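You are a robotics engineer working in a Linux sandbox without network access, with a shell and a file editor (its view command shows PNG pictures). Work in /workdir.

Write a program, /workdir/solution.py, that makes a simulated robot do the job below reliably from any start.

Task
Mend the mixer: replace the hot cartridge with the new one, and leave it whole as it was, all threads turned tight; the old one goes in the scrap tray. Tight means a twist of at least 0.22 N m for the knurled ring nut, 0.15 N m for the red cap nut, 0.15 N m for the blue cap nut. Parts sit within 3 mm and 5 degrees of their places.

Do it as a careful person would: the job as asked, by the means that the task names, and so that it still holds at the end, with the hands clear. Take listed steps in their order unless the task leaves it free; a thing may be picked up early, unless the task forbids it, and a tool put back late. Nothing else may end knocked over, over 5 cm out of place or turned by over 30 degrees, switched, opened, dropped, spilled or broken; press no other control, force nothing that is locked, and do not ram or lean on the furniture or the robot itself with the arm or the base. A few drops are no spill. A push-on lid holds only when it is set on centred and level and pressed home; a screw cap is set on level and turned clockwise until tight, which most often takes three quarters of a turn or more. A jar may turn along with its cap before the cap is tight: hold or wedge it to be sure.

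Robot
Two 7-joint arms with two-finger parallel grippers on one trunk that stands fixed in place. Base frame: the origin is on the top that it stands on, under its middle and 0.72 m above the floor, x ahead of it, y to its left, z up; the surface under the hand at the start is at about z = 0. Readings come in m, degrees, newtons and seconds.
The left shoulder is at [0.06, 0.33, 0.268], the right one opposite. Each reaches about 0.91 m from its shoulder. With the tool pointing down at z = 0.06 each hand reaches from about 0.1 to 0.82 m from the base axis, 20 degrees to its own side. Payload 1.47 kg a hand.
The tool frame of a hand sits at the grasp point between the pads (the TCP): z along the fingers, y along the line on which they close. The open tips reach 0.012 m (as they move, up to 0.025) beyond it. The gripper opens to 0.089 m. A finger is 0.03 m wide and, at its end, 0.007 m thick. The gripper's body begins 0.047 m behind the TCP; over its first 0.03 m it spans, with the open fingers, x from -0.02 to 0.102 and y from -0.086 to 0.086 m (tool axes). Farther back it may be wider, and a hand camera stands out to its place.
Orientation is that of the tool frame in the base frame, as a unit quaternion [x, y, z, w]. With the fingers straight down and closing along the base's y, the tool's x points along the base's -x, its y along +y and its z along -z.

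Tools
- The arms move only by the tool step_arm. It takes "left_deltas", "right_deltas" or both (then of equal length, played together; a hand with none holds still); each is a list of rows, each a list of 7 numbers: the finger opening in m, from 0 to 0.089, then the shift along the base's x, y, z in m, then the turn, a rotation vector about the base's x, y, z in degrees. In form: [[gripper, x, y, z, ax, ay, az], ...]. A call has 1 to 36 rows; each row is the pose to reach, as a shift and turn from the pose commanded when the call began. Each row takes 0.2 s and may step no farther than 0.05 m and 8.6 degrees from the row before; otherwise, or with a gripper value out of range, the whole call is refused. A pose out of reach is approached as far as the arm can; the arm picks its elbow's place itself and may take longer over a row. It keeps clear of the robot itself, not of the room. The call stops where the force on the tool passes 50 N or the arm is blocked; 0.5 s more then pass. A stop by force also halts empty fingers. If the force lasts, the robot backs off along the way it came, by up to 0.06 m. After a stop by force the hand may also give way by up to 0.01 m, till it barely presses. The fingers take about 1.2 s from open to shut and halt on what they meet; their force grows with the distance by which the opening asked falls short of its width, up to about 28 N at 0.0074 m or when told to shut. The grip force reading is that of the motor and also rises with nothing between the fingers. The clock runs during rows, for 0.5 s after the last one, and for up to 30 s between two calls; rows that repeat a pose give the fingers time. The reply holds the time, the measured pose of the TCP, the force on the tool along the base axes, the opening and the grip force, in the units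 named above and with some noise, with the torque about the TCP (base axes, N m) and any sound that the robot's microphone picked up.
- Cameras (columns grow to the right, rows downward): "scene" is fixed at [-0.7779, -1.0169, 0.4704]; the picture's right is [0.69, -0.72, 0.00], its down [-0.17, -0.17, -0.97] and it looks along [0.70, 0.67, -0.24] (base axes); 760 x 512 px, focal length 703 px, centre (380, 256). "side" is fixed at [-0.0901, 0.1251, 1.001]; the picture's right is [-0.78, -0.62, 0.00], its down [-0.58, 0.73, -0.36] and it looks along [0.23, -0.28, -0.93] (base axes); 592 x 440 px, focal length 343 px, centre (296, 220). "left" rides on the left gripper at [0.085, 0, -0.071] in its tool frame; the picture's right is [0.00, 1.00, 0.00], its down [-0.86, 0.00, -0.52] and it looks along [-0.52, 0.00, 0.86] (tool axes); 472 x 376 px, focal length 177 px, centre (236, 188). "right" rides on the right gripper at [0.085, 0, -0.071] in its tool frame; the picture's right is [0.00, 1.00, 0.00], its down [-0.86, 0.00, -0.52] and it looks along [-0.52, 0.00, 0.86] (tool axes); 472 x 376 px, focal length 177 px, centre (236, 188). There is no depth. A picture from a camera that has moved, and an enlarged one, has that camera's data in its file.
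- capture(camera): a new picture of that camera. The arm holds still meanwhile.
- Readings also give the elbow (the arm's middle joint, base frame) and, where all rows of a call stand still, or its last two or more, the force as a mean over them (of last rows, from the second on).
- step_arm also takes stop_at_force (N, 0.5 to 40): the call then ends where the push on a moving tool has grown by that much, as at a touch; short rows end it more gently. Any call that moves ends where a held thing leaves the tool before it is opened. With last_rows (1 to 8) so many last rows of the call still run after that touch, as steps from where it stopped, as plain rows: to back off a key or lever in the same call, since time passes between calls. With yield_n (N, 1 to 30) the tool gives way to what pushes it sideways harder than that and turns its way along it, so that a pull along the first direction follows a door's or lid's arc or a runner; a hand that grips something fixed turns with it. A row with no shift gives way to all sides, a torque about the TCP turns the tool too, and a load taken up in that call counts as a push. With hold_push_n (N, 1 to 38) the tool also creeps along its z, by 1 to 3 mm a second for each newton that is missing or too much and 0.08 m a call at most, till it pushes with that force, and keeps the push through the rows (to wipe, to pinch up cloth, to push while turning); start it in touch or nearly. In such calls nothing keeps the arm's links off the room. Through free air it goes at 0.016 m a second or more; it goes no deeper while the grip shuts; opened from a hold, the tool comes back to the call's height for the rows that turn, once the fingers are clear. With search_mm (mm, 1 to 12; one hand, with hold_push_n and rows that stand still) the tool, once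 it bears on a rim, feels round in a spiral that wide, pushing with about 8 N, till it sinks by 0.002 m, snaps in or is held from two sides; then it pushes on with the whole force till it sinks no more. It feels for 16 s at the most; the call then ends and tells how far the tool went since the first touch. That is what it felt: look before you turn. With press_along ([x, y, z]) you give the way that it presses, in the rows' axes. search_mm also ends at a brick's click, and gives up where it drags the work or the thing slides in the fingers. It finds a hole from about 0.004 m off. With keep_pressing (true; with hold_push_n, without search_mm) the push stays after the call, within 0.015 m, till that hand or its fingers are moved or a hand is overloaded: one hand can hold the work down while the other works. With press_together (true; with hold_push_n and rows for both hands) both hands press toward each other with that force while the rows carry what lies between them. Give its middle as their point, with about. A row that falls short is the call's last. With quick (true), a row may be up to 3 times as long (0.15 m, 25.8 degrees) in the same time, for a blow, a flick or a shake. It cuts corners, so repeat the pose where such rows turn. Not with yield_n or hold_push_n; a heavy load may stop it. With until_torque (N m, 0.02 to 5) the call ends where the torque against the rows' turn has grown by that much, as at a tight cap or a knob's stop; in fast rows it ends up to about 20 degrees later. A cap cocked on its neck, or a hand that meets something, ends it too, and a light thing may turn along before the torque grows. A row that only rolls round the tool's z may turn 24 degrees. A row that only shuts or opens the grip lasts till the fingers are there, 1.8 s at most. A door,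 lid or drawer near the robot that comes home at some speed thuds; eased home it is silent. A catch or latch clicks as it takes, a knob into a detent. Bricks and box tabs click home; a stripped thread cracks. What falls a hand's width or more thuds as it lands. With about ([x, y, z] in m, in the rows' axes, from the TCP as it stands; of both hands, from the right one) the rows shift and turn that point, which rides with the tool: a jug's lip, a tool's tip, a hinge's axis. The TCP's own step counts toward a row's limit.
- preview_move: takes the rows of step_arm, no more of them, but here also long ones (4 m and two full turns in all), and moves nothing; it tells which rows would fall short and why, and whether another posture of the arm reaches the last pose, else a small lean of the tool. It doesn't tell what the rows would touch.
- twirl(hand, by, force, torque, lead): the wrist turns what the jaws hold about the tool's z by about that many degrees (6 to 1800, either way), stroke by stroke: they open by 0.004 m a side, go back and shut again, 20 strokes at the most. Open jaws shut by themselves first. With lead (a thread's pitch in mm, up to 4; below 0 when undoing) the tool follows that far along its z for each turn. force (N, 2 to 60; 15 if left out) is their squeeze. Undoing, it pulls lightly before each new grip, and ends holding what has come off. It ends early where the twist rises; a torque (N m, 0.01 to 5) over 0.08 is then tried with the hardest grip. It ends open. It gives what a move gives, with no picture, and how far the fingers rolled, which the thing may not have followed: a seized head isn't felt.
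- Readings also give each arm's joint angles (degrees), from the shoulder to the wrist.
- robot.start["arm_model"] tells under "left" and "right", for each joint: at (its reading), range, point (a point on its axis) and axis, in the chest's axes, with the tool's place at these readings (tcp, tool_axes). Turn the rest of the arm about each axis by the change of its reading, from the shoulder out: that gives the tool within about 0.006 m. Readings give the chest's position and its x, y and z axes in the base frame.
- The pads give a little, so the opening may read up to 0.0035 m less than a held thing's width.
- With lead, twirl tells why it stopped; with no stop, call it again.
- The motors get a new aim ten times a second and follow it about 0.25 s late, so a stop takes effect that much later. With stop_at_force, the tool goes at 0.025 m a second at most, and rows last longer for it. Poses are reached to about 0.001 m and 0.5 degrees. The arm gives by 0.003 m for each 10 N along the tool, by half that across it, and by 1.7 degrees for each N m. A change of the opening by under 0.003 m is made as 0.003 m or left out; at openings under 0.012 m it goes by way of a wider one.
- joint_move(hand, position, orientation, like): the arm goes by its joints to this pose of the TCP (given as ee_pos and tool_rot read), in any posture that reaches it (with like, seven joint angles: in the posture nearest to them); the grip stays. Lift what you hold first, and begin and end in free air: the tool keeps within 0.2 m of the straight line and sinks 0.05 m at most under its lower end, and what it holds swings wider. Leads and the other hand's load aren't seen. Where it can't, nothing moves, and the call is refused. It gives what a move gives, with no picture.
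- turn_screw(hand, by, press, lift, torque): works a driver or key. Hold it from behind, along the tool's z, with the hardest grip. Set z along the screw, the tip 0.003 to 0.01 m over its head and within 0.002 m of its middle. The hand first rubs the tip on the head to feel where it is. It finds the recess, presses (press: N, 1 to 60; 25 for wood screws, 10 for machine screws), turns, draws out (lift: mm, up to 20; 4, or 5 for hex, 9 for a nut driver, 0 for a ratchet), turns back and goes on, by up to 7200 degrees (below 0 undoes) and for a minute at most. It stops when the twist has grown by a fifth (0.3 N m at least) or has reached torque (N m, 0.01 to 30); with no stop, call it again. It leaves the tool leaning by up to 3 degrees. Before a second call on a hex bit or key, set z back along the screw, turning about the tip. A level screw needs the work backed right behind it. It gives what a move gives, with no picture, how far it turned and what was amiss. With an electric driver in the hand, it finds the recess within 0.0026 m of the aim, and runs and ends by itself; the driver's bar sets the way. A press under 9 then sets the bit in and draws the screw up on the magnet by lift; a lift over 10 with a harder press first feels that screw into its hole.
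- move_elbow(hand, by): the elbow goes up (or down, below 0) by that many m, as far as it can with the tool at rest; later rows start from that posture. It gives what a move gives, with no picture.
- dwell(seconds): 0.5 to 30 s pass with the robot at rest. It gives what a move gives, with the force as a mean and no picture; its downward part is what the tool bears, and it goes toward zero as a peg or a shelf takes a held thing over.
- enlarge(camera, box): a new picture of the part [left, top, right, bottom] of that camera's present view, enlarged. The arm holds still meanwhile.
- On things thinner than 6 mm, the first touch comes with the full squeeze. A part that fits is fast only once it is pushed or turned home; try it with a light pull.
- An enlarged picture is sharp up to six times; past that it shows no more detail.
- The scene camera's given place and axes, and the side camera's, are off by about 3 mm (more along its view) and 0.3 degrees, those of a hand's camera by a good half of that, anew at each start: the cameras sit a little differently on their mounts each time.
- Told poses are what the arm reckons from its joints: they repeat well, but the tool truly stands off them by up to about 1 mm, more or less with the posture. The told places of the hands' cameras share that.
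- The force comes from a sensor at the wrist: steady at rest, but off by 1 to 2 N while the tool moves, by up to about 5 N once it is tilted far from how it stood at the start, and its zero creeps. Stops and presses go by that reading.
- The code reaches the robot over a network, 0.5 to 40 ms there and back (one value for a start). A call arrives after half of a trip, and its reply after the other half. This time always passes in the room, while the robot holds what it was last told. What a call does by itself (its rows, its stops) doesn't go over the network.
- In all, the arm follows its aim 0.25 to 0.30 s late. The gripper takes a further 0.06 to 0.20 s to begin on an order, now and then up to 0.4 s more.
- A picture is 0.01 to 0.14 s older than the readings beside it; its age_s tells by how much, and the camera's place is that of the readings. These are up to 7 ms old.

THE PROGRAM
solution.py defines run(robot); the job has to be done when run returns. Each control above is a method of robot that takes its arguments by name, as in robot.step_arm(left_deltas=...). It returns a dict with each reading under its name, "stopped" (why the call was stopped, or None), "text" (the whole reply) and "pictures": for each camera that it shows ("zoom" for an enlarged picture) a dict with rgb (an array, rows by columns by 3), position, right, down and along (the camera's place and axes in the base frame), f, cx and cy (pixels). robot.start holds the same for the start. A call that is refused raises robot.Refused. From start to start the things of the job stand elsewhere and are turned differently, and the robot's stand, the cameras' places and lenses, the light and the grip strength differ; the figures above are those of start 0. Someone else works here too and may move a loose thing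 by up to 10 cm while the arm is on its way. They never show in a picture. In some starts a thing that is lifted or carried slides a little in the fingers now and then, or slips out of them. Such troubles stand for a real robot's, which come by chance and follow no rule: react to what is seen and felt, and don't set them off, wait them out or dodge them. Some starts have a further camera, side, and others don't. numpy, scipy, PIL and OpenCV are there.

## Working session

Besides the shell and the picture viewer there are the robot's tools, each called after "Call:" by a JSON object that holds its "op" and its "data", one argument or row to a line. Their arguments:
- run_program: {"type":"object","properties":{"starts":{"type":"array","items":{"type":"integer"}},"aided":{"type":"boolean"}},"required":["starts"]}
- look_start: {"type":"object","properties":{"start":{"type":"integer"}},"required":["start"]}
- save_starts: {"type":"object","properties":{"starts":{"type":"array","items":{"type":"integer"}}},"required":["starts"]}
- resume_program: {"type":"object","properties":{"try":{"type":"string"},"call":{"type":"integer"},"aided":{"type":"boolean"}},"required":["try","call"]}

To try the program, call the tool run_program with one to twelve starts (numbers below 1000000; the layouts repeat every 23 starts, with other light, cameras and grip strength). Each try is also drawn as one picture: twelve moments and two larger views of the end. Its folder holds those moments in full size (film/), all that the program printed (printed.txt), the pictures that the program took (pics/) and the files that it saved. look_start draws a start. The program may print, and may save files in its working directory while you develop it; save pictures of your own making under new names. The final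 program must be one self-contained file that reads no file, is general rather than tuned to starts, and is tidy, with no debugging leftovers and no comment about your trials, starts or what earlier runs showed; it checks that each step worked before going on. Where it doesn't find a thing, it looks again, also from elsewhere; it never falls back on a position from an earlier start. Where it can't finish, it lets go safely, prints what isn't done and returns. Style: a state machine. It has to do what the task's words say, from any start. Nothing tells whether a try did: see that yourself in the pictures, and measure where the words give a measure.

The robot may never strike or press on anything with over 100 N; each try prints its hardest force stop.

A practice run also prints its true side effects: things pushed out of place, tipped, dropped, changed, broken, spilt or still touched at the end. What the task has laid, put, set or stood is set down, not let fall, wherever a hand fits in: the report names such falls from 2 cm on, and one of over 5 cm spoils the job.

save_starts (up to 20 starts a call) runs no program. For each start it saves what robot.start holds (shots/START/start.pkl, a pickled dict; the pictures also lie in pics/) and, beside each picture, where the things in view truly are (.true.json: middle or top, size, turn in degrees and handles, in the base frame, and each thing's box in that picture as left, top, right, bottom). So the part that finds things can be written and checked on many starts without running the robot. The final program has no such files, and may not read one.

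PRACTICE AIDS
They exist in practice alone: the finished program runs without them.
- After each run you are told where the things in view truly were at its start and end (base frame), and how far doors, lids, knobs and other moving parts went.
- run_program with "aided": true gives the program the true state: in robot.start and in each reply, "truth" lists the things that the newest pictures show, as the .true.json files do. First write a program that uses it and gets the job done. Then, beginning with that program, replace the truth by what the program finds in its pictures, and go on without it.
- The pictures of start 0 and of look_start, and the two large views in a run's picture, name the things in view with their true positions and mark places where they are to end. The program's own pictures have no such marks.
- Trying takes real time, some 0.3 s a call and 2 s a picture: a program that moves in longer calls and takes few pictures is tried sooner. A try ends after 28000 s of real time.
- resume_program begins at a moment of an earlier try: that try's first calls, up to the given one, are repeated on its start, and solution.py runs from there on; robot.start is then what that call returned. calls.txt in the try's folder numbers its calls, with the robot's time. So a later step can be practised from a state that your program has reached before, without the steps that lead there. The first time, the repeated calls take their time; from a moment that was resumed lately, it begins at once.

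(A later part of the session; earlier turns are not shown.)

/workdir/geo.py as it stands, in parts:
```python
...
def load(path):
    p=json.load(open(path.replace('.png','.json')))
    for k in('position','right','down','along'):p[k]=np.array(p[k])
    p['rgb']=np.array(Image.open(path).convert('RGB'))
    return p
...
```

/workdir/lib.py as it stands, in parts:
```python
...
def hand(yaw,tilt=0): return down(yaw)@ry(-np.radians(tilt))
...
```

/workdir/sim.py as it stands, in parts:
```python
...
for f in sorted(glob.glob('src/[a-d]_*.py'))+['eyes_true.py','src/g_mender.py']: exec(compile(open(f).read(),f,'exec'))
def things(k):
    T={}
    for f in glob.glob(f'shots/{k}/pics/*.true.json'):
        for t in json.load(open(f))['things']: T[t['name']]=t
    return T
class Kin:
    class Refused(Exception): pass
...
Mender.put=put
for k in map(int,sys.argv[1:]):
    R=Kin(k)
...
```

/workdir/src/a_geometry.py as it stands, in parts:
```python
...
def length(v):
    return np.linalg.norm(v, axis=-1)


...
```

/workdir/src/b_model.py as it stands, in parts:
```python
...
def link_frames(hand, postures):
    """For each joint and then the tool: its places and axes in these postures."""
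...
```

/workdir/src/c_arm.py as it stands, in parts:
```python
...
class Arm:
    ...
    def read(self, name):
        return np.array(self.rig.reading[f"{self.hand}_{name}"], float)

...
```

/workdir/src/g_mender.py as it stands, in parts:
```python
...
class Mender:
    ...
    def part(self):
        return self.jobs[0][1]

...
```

View /workdir/v/z3.png

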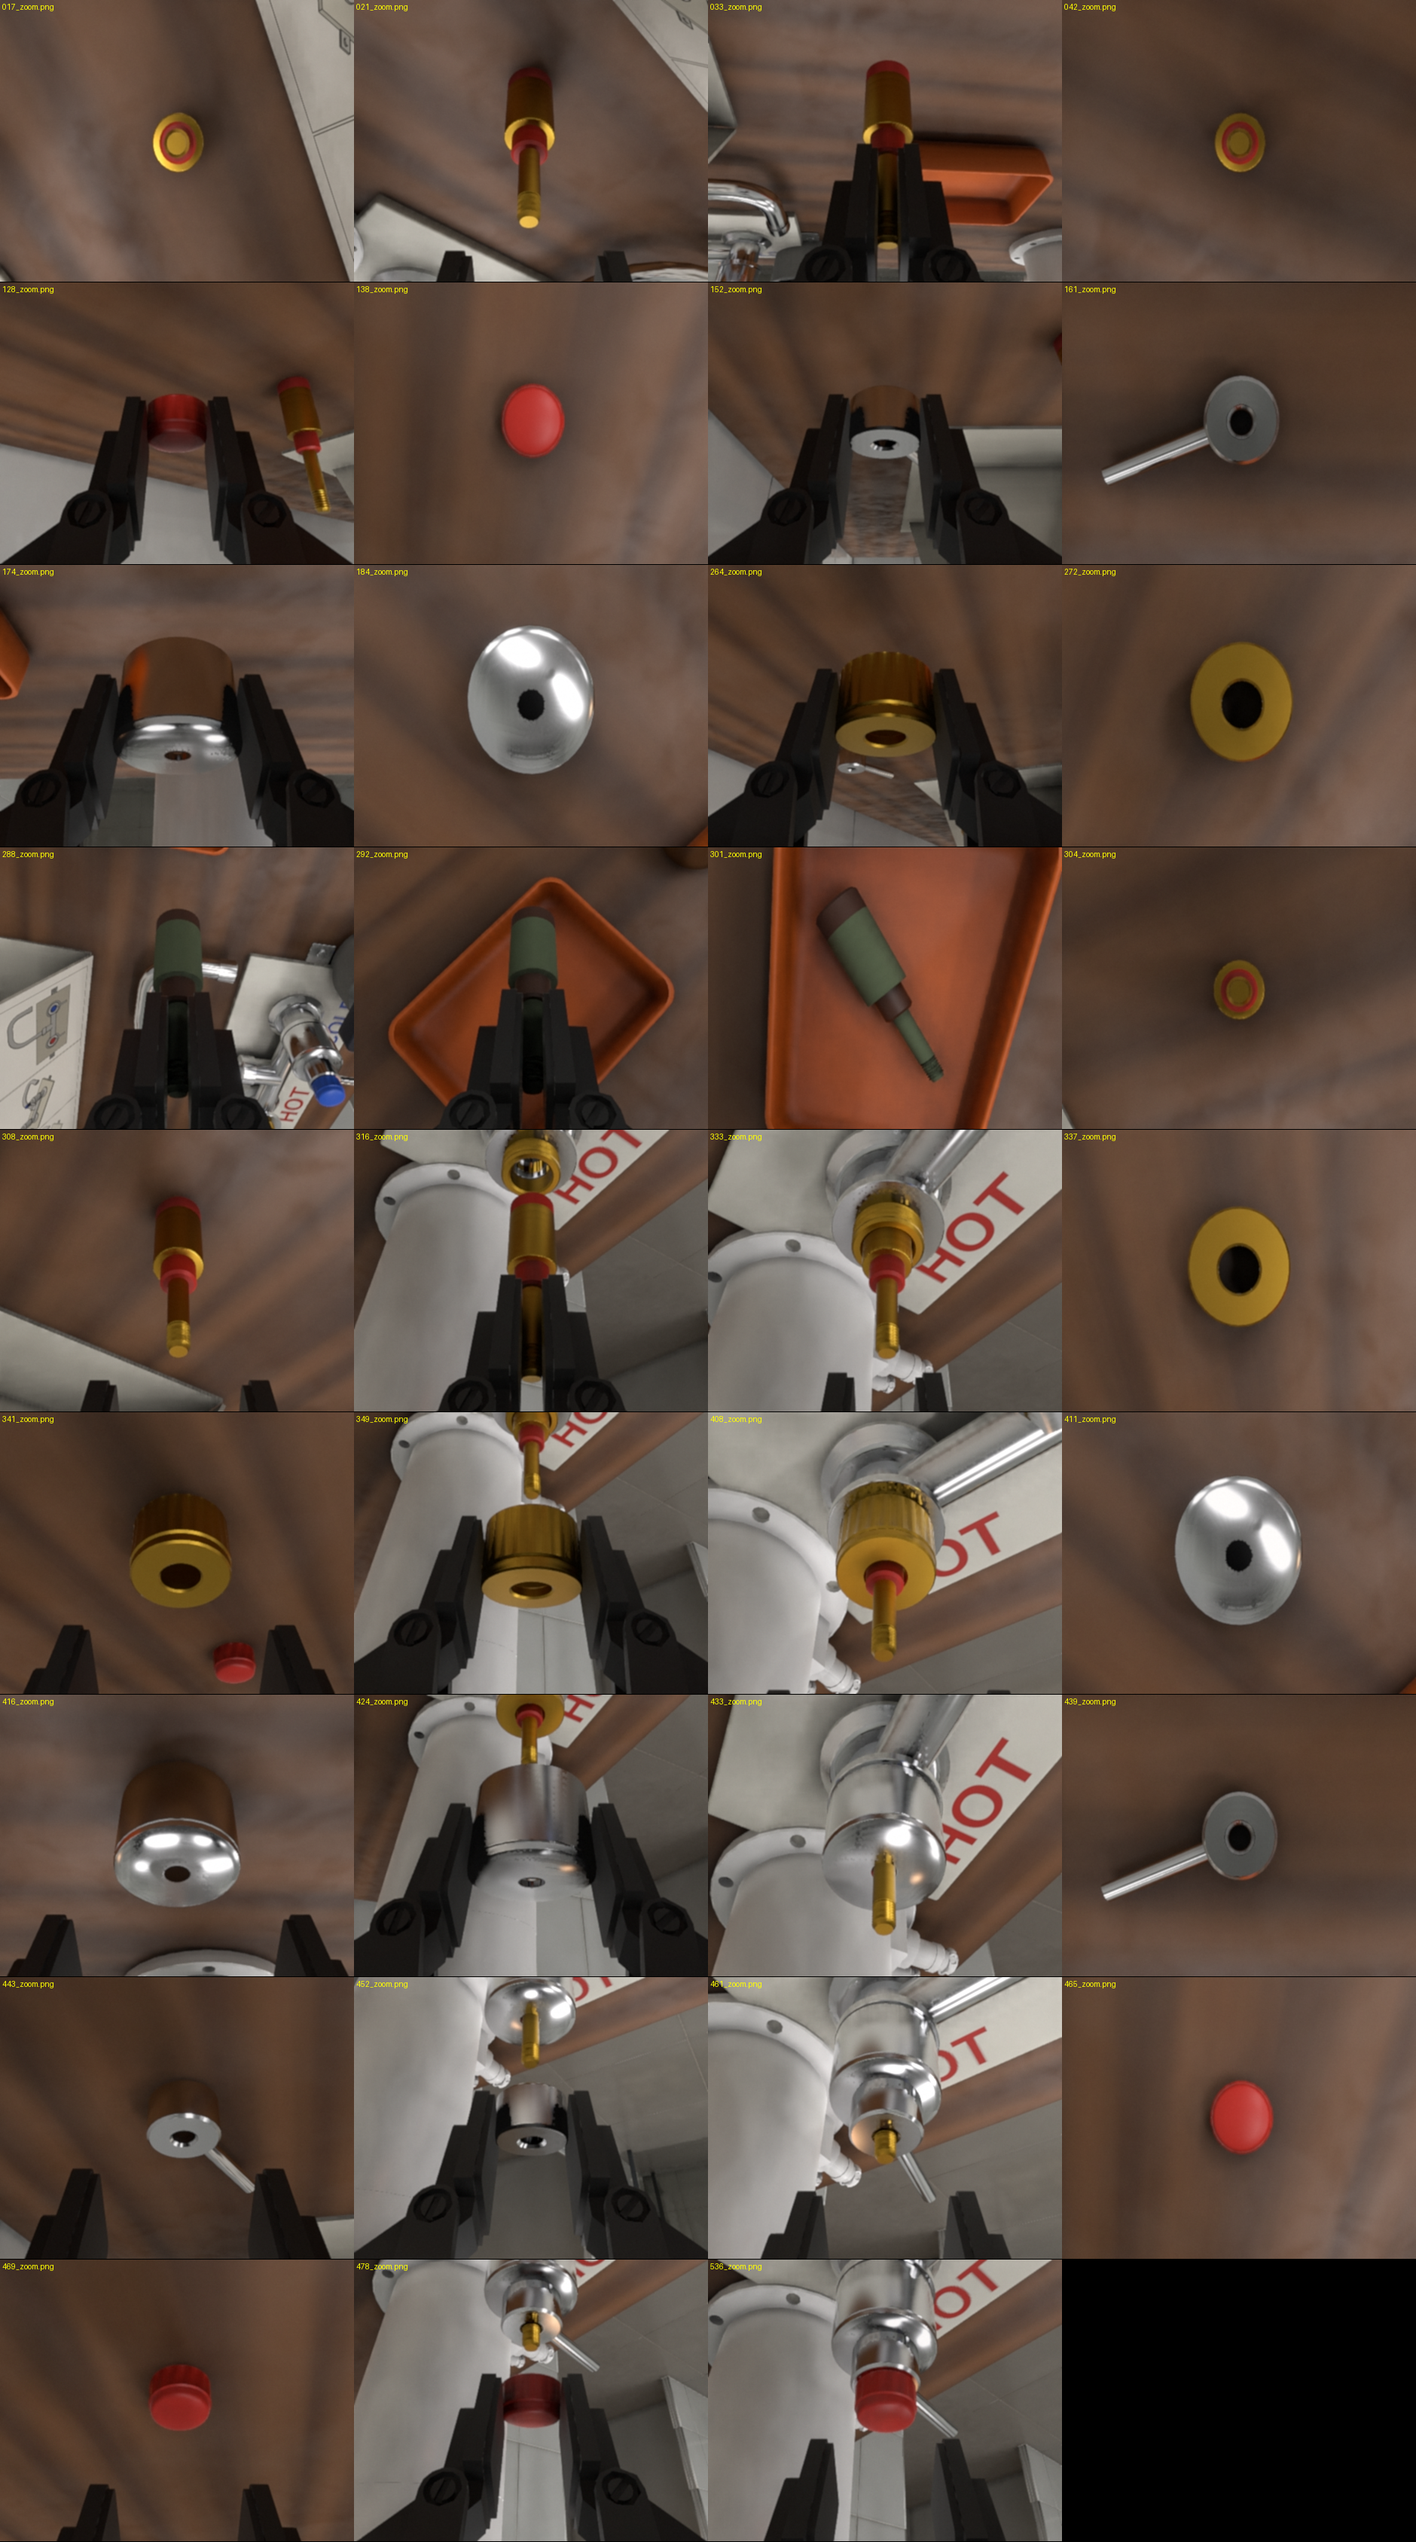

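View /workdir/v/s3.png

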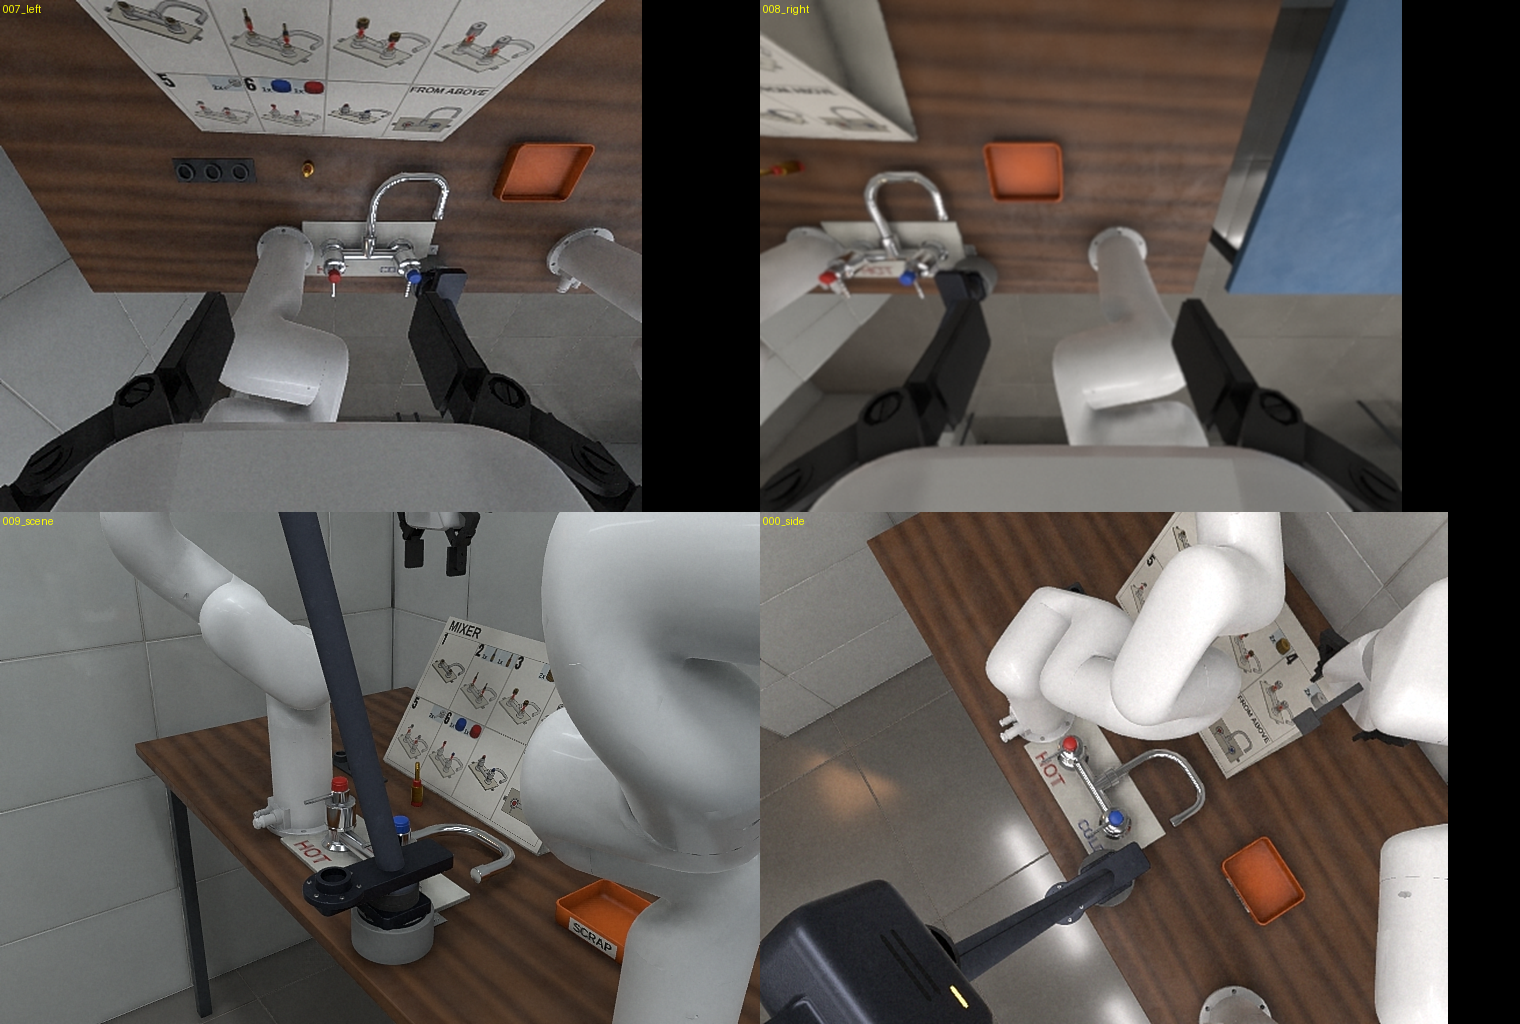

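```bash
cd /workdir && python3 - <<'E'
import re
s=open('sim.py').read()
s=s.replace("""def things(k):
    T={}
    for f in glob.glob(f'shots/{k}/pics/*.true.json'):
        for t in json.load(open(f))['things']: T[t['name']]=t
    return T""","""def things(k):
    T={}
    for j in (k+23,k):
        for f in glob.glob(f'shots/{j}/pics/*.true.json'):
            for t in json.load(open(f))['things']: T[t['name']]=t
    return T""")
s=s.replace("for k in map(int,sys.argv[1:]):","""_route=Arm.route
def route(s,goal):
    w=_route(s,goal);Q=np.vstack([np.linspace(a,b,20) for a,b in zip([s.posture]+w,w)]);P=link_frames(s.hand,Q)[-1][0]
    if 'w' in os.environ.get('V','') and (s.load or len(w)>1): print(f"\\n     {'LOAD '+s.load.part.name if s.load else 'free'} {s.hand[0]} vias {len(w)-1} from {P[0]} to {P[-1]} maxz {P[:,2].max():.2f} x {P[:,0].min():.2f} {P[:,0].max():.2f} len {length(np.diff(P,axis=0)).sum():.2f} dq {(goal-s.posture).round()}",end='')
    return w
Arm.route=route
for k in map(int,sys.argv[1:]):""")
open('sim.py','w').write(s)
E
for k in $(seq 0 22); do python3 - <<E
import glob,json
T={}
for j in ($k+23,$k):
    for f in glob.glob(f'shots/{j}/pics/*.true.json'):
        for t in json.load(open(f))['things']: T[t['name']]=t
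print($k,T.get('leaflet',{}).get('centre'),T.get('leaflet',{}).get('yaw'),[T.get('new cartridge',{}).get(a) for a in ('centre','yaw','tilt')],'scrap tray' in T)
E
done; V=w python3 sim.py 2
```

```text
0 [0.388, -0.09, 0.133] -96.0 [[0.063, 0.123, 0.039], 151.0, 0] True
1 [0.414, -0.081, 0.133] -73.0 [[0.082, -0.02, 0.047], 99.0, 0] True
2 [0.38, 0.167, 0.133] -88.0 [[0.223, 0.264, 0.039], -115.0, 0] True
3 [0.391, 0.244, 0.133] -92.0 [[0.245, 0.274, 0.039], 83.0, 0] True
4 [0.424, 0.103, 0.133] -91.0 [[0.382, 0.404, 0.039], -113.0, 0] True
5 [0.372, -0.143, 0.133] -88.0 [[0.127, 0.038, 0.039], -157.0, 0] True
6 [0.386, 0.257, 0.133] -102.0 [[0.119, 0.111, 0.047], 164.0, 0] True
7 [0.409, 0.19, 0.133] -94.0 [[0.315, 0.448, 0.039], -102.0, 0] True
8 [0.407, 0.272, 0.133] -93.0 [[0.268, 0.102, 0.039], 133.0, 0] True
9 [0.411, 0.045, 0.133] -90.0 [[0.178, 0.217, 0.01], -10.0, 90] True
10 [0.361, 0.187, 0.133] -89.0 [[0.197, 0.255, 0.039], -117.0, 0] True
11 [0.414, 0.142, 0.133] -88.0 [[0.24, 0.289, 0.039], 108.0, 0] True
12 [0.378, 0.242, 0.133] -104.0 [[0.197, 0.272, 0.039], 80.0, 0] True
13 [0.42, 0.212, 0.133] -93.0 [[0.204, 0.319, 0.039], 93.0, 0] True
14 [0.412, 0.115, 0.133] -88.0 [[0.113, 0.124, 0.047], 97.0, 0] True
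15 [0.422, -0.043, 0.133] -73.0 [[0.168, 0.09, 0.039], 26.0, 0] True
16 [0.433, 0.159, 0.133] -77.0 [[0.256, 0.426, 0.045], -5.0, 0] True
17 [0.417, 0.169, 0.133] -74.0 [[0.225, 0.336, 0.039], -101.0, 0] True
18 [0.389, 0.265, 0.133] -103.0 [[0.172, 0.378, 0.01], -88.0, 90] True
19 [0.418, 0.263, 0.133] -105.0 [[0.174, 0.416, 0.01], 90.0, 90] True
20 [0.431, 0.098, 0.133] -87.0 [[0.199, 0.209, 0.039], -132.0, 0] True
21 [0.426, 0.243, 0.133] -78.0 [[0.193, 0.212, 0.039], -78.0, 0] True
22 [0.404, 0.179, 0.133] -93.0 [[0.228, 0.204, 0.039], 170.0, 0] True
== 2
     free l vias 1 from [0.25 0.25 0.4 ] to [-0.499  0.534  0.312] maxz 0.51 x -0.50 0.31 len 1.28 dq [-183.   74.   -0.  -57.   -0.  -17.    0.] new cartridge>r(0.40,-0.13)
     LOAD new cartridge r vias 2 from [0.228 0.269 0.127] to [ 0.408 -0.131  0.127] maxz 0.42 x 0.13 0.41 len 1.03 dq [-46. -47.  -0.  73.   2. -26.  -1.]
     free r vias 1 from [ 0.408 -0.131  0.119] to [ 0.315 -0.13   0.168] maxz 0.17 x 0.31 0.41 len 0.14 dq [ 13. -32.  -0.  25. -10. -10.  14.] red cap nut>r(0.20,-0.31)
     LOAD red cap nut r vias 0 from [0.072 0.218 0.157] to [ 0.21  -0.308  0.081] maxz 0.16 x 0.07 0.28 len 0.63 dq [ -75.  -40.   -1.   47.  -31.   30. -112.] lever>r(0.38,-0.25)
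     LOAD lever r vias 1 from [0.073 0.221 0.158] to [ 0.377 -0.258  0.082] maxz 0.18 x 0.07 0.38 len 0.62 dq [-77. -29.  -0.  48.  14. -15. -19.]
     free r vias 1 from [ 0.337 -0.176  0.138] to [0.069 0.219 0.164] maxz 0.16 x 0.07 0.34 len 0.50 dq [ 58.  32.   0. -34.  16. -13.  48.] shroud>r(0.50,-0.13)
     LOAD shroud r vias 2 from [0.069 0.219 0.164] to [ 0.495 -0.135  0.088] maxz 0.40 x 0.07 0.54 len 1.04 dq [-63.  -3.   0.  20.   4. -19.   6.]
     free r vias 2 from [ 0.42  -0.159  0.147] to [0.07  0.22  0.158] maxz 0.52 x 0.07 0.51 len 1.15 dq [ 61.  18.   0. -19.  19. -12. 121.] ring nut>r(0.30,-0.31)
     LOAD ring nut r vias 1 from [0.07  0.22  0.158] to [ 0.304 -0.316  0.082] maxz 0.16 x 0.07 0.33 len 0.65 dq [-91. -31.  -2.  43.  -1.  15. -92.]
     LOAD old cartridge r vias 0 from [0.07  0.22  0.154] to [ 0.22  -0.066  0.229] maxz 0.23 x 0.07 0.22 len 0.34 dq [-27. -44.  -0.  26. -19.  30.  12.] old cartridge>r(0.26,-0.18)lean60
     LOAD old cartridge r vias 0 from [ 0.22  -0.066  0.229] to [ 0.219 -0.134  0.108] maxz 0.23 x 0.21 0.22 len 0.14 dq [ 20.  20.   0.  10. -37.   2.   9.]
     free r vias 1 from [ 0.32  -0.101  0.168] to [ 0.404 -0.136  0.127] maxz 0.20 x 0.32 0.44 len 0.22 dq [-20.  17.   0.  -9.  23.  -1.  -0.]
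     LOAD new cartridge r vias 2 from [ 0.404 -0.136  0.127] to [0.07  0.22  0.154] maxz 0.16 x 0.07 0.40 len 0.52 dq [ 65.  14.   0. -18.  -3. -16.  66.]
     LOAD ring nut r vias 1 from [ 0.304 -0.316  0.082] to [0.07  0.22  0.158] maxz 0.18 x 0.07 0.34 len 0.68 dq [ 93.  32.   0. -44.   0. -14.  88.]
     free r vias 2 from [0.07  0.22  0.158] to [ 0.42  -0.159  0.147] maxz 0.23 x 0.07 0.45 len 0.65 dq [ -61.  -18.   -0.   19.  -19.   12. -121.]
     LOAD shroud r vias 2 from [ 0.503 -0.136  0.088] to [0.069 0.219 0.164] maxz 0.35 x 0.07 0.53 len 0.94 dq [ 70.  -6.  -0.  -1.  -8. -13.  73.]
     free r vias 2 from [0.069 0.219 0.164] to [ 0.422 -0.176  0.138] maxz 0.38 x 0.07 0.51 len 0.90 dq [-64. -17.   0.  20. -16.  12.   6.]
     LOAD lever r vias 2 from [ 0.377 -0.258  0.082] to [0.073 0.221 0.158] maxz 0.38 x 0.07 0.53 len 1.03 dq [ 77.  29.   0. -48. -14.  15.  19.]
     LOAD red cap nut r vias 0 from [ 0.21  -0.31   0.081] to [0.072 0.218 0.157] maxz 0.16 x 0.07 0.29 len 0.64 dq [ 80.  40.   0. -47.  29. -30. 107.]The mixer is mended.
   time 39 moves 69
```

```bash
cd /workdir && python3 - <<'E'
import glob,json,collections
c=collections.Counter()
for f in glob.glob('shots/*/pics/*.true.json'):
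    for t in json.load(open(f))['things']:
        if 'cap' in t['name']: c[(t['name'],t['yaw'],t['centre'][2])]+=1
print(c)
E
grep -E "^   T .*lever|^   sees lever|axis" runs/024_start{0,3,7}/printed.txt | cut -c1-220; grep -n -A12 "@ lift_off lever" runs/024_start0/printed.txt | cut -c1-150 | head -14; V=-r python3 sim.py 0 | tail -3
```

```text
Counter({('red cap nut', -90.0, 0.106): 160, ('blue cap nut', -90.0, 0.106): 160})
runs/024_start0/printed.txt:   axis [ 0.0651 -0.0756  0.098 ] Reach(tilt=0, low=np.float64(255.0), high=np.float64(355.0))
runs/024_start0/printed.txt:   T held lever [0.339, 0.288, 0.059] yaw 0.0 tilt 0 off(mm) [-0.5 -0.2  0.2] tool [-0.2 -0.5 -0.2] dyaw 0
runs/024_start0/printed.txt:   sees lever [0.339, 0.288, 0.009] 0.0 0 off [-1. -0.  0.]
runs/024_start0/printed.txt:   axis [ 0.065  -0.0755  0.045 ] Reach(tilt=12, low=np.float64(240.0), high=np.float64(330.0))
runs/024_start0/printed.txt:   sees lever [0.339, 0.288, 0.009] 0.0 0 off [-0.  -0.4  0. ]
runs/024_start0/printed.txt:   sees lever [0.339, 0.288, 0.009] 0.0 0 off [-1.5  0.8  0. ]
runs/024_start0/printed.txt:   T held lever [0.041, -0.075, 0.136] yaw -89.0 tilt 0 off(mm) [-1.5  0.9  1. ] tool [-1.5 -0.9 -1. ] dyaw 1
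runs/024_start0/printed.txt:   T fitted lever [0.042, -0.075, 0.089] yaw -90.0 tilt 0 off(mm) [-1.1  0.6  0. ] tool [-1.1 -0.6 -0. ] dyaw 0
runs/024_start3/printed.txt:   axis [0.0642 0.2248 0.098 ] Reach(tilt=24, low=np.float64(280.0), high=np.float64(340.0))
runs/024_start3/printed.txt:   T held lever [0.491, -0.071, 0.058] yaw -154.0 tilt 0 off(mm) [ 0.7 -0.8 -0.8] tool [ 1.  -0.8  0.5] dyaw -4
runs/024_start3/printed.txt:   sees lever [0.494, -0.07, 0.009] -161.0 0 off [ 1.2 -0.8 -0. ]
runs/024_start3/printed.txt:   axis [0.0641 0.2248 0.045 ] Reach(tilt=18, low=np.float64(280.0), high=np.float64(330.0))
runs/024_start3/printed.txt:   sees lever [0.494, -0.07, 0.009] -161.0 0 off [-0.  -0.4  0. ]
runs/024_start3/printed.txt:   sees lever [0.494, -0.07, 0.009] -161.0 0 off [-1.5  0.8  0. ]
runs/024_start3/printed.txt:   T held lever [0.044, 0.224, 0.135] yaw -90.0 tilt 0 off(mm) [ 1.8 -0.6 -0.5] tool [ 1.9 -0.5 -0.2] dyaw -0
runs/024_start3/printed.txt:   T fitted lever [0.044, 0.229, 0.089] yaw -101.0 tilt 0 off(mm) [1.4 0.  0. ] tool [ 1.1 -0.8 -0.4] dyaw -11
runs/024_start7/printed.txt:   axis [0.0656 0.2251 0.098 ] Reach(tilt=24, low=np.float64(280.0), high=np.float64(340.0))
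runs/024_start7/printed.txt:   T held lever [0.474, -0.129, 0.059] yaw -165.0 tilt 0 off(mm) [-0.6  0.6 -0.2] tool [-0.3  0.7  0.3] dyaw -0
runs/024_start7/printed.txt:   sees lever [0.475, -0.128, 0.009] -167.0 0 off [-0.1  0.6  0. ]
runs/024_start7/printed.txt:   axis [0.0655 0.2253 0.045 ] Reach(tilt=18, low=np.float64(280.0), high=np.float64(330.0))
runs/024_start7/printed.txt:   sees lever [0.475, -0.128, 0.009] -167.0 0 off [-0.  -0.4  0. ]
runs/024_start7/printed.txt:   sees lever [0.475, -0.128, 0.009] -167.0 0 off [-1.5  0.8  0. ]
runs/024_start7/printed.txt:   T held lever [0.044, 0.224, 0.135] yaw -92.0 tilt 0 off(mm) [ 0.5 -1.3 -0.1] tool [ 1.1  0.8 -0.3] dyaw -2
runs/024_start7/printed.txt:   T fitted lever [0.044, 0.229, 0.089] yaw -101.0 tilt 0 off(mm) [ 0.  -0.3  0. ] tool [ 0.2  0.3 -0.1] dyaw -11
87:@ lift_off lever call 86 t=194.5 cpu=8
88-  #87 step_1 l t=195.9 p=[0.3398, 0.2207, 0.1374] F=[0.4, 0.0, 0.4] Mz=-0.01 o=0.0412 g=0.1 q=[20, -26, 1, 158, 1, 48, 41]   
89-  #88 joint l t=198.8 p=[0.0657, -0.075, 0.1541] F=[0.5, -0.1, 0.2] Mz=-0.03 o=0.0412 g=0.0 q=[86, -6, 4, 137, 1, 49, 89]   
90-  #89 step_12 l t=202.5 p=[0.0652, -0.0759, 0.1078] F=[0.3, -0.3, 0.3] Mz=-0.02 o=0.0412 g=0.2 q=[85, -1, 4, 140, 0, 41, 89] {'stop_a': 5}  
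91-  #90 step_4 l t=204.5 p=[0.0653, -0.0759, 0.1077] F=[0.3, -0.4, 0.3] Mz=-0.01 o=0.0281 g=28.1 q=[85, -1, 4, 140, 0, 41, 89]   
92-  #91 step_3 l t=205.6 p=[0.0652, -0.0753, 0.1125] F=[0.3, -0.2, -0.6] Mz=-0.01 o=0.0281 g=28.4 q=[85, -2, 4, 140, 0, 42, 89]   
93-  #92 step_2 l t=206.6 p=[0.0652, -0.0753, 0.1124] F=[0.3, -0.2, -0.7] Mz=-0.01 o=0.0281 g=27.4 q=[85, -2, 4, 140, 0, 42, 89]   
94-  #93 step_6 l t=208.4 p=[0.0649, -0.076, 0.1545] F=[0.4, -0.3, -0.5] Mz=-0.02 o=0.0281 g=27.7 q=[84, -6, 5, 137, 1, 49, 89]   
95-@ set_down lever call 93 t=208.4 cpu=9
96-  #94 joint l t=211.4 p=[0.3649, 0.2564, 0.1674] F=[0.2, -0.3, -0.7] Mz=-0.01 o=0.0281 g=27.5 q=[20, -32, -4, 158, -8, 48, 89]   
97-  #95 joint l t=212.4 p=[0.3394, 0.3102, 0.0776] F=[0.4, -0.3, -0.3] Mz=-0.01 o=0.0281 g=27.9 q=[4, -21, 1, 166, 0, 35, 94]   
98-   T held lever [0.339, 0.288, 0.059] yaw 0.0 tilt 0 off(mm) [-0.5 -0.2  0.2] tool [-0.2 -0.5 -0.2] dyaw 0
99-  #98 step_2 l t=213.5 p=[0.3395, 0.3097, 0.0481] F=[0.1, -0.1, -0.3] Mz=-0.01 o=0.0281 g=28.1 q=[3, -14, 1, 167, 0, 27, 94]   
== 0 new cartridge>l(0.34,0.21) red cap nut>l(0.42,0.25) lever>l(0.34,0.31) shroud>l(0.50,0.21) ring nut>l(0.26,0.37) old cartridge>l(0.25,-0.49)lean60The mixer is mended.
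[('red cap nut', Reach(tilt=0, low=np.float64(255.0), high=np.float64(355.0))), ('lever', Reach(tilt=0, low=np.float64(172.5), high=np.float64(187.5))), ('shroud', Reach(tilt=0, low=np.float64(280.0), high=np.float64(295.0))), ('ring nut', Reach(tilt=12, low=np.float64(240.0), high=np.float64(330.0))), ('old cartridge', Reach(tilt=0, low=np.float64(300.0), high=np.float64(315.0))), ('new cartridge', Reach(tilt=0, low=np.float64(300.0), high=np.float64(315.0)))]
   time 28 moves 65
```

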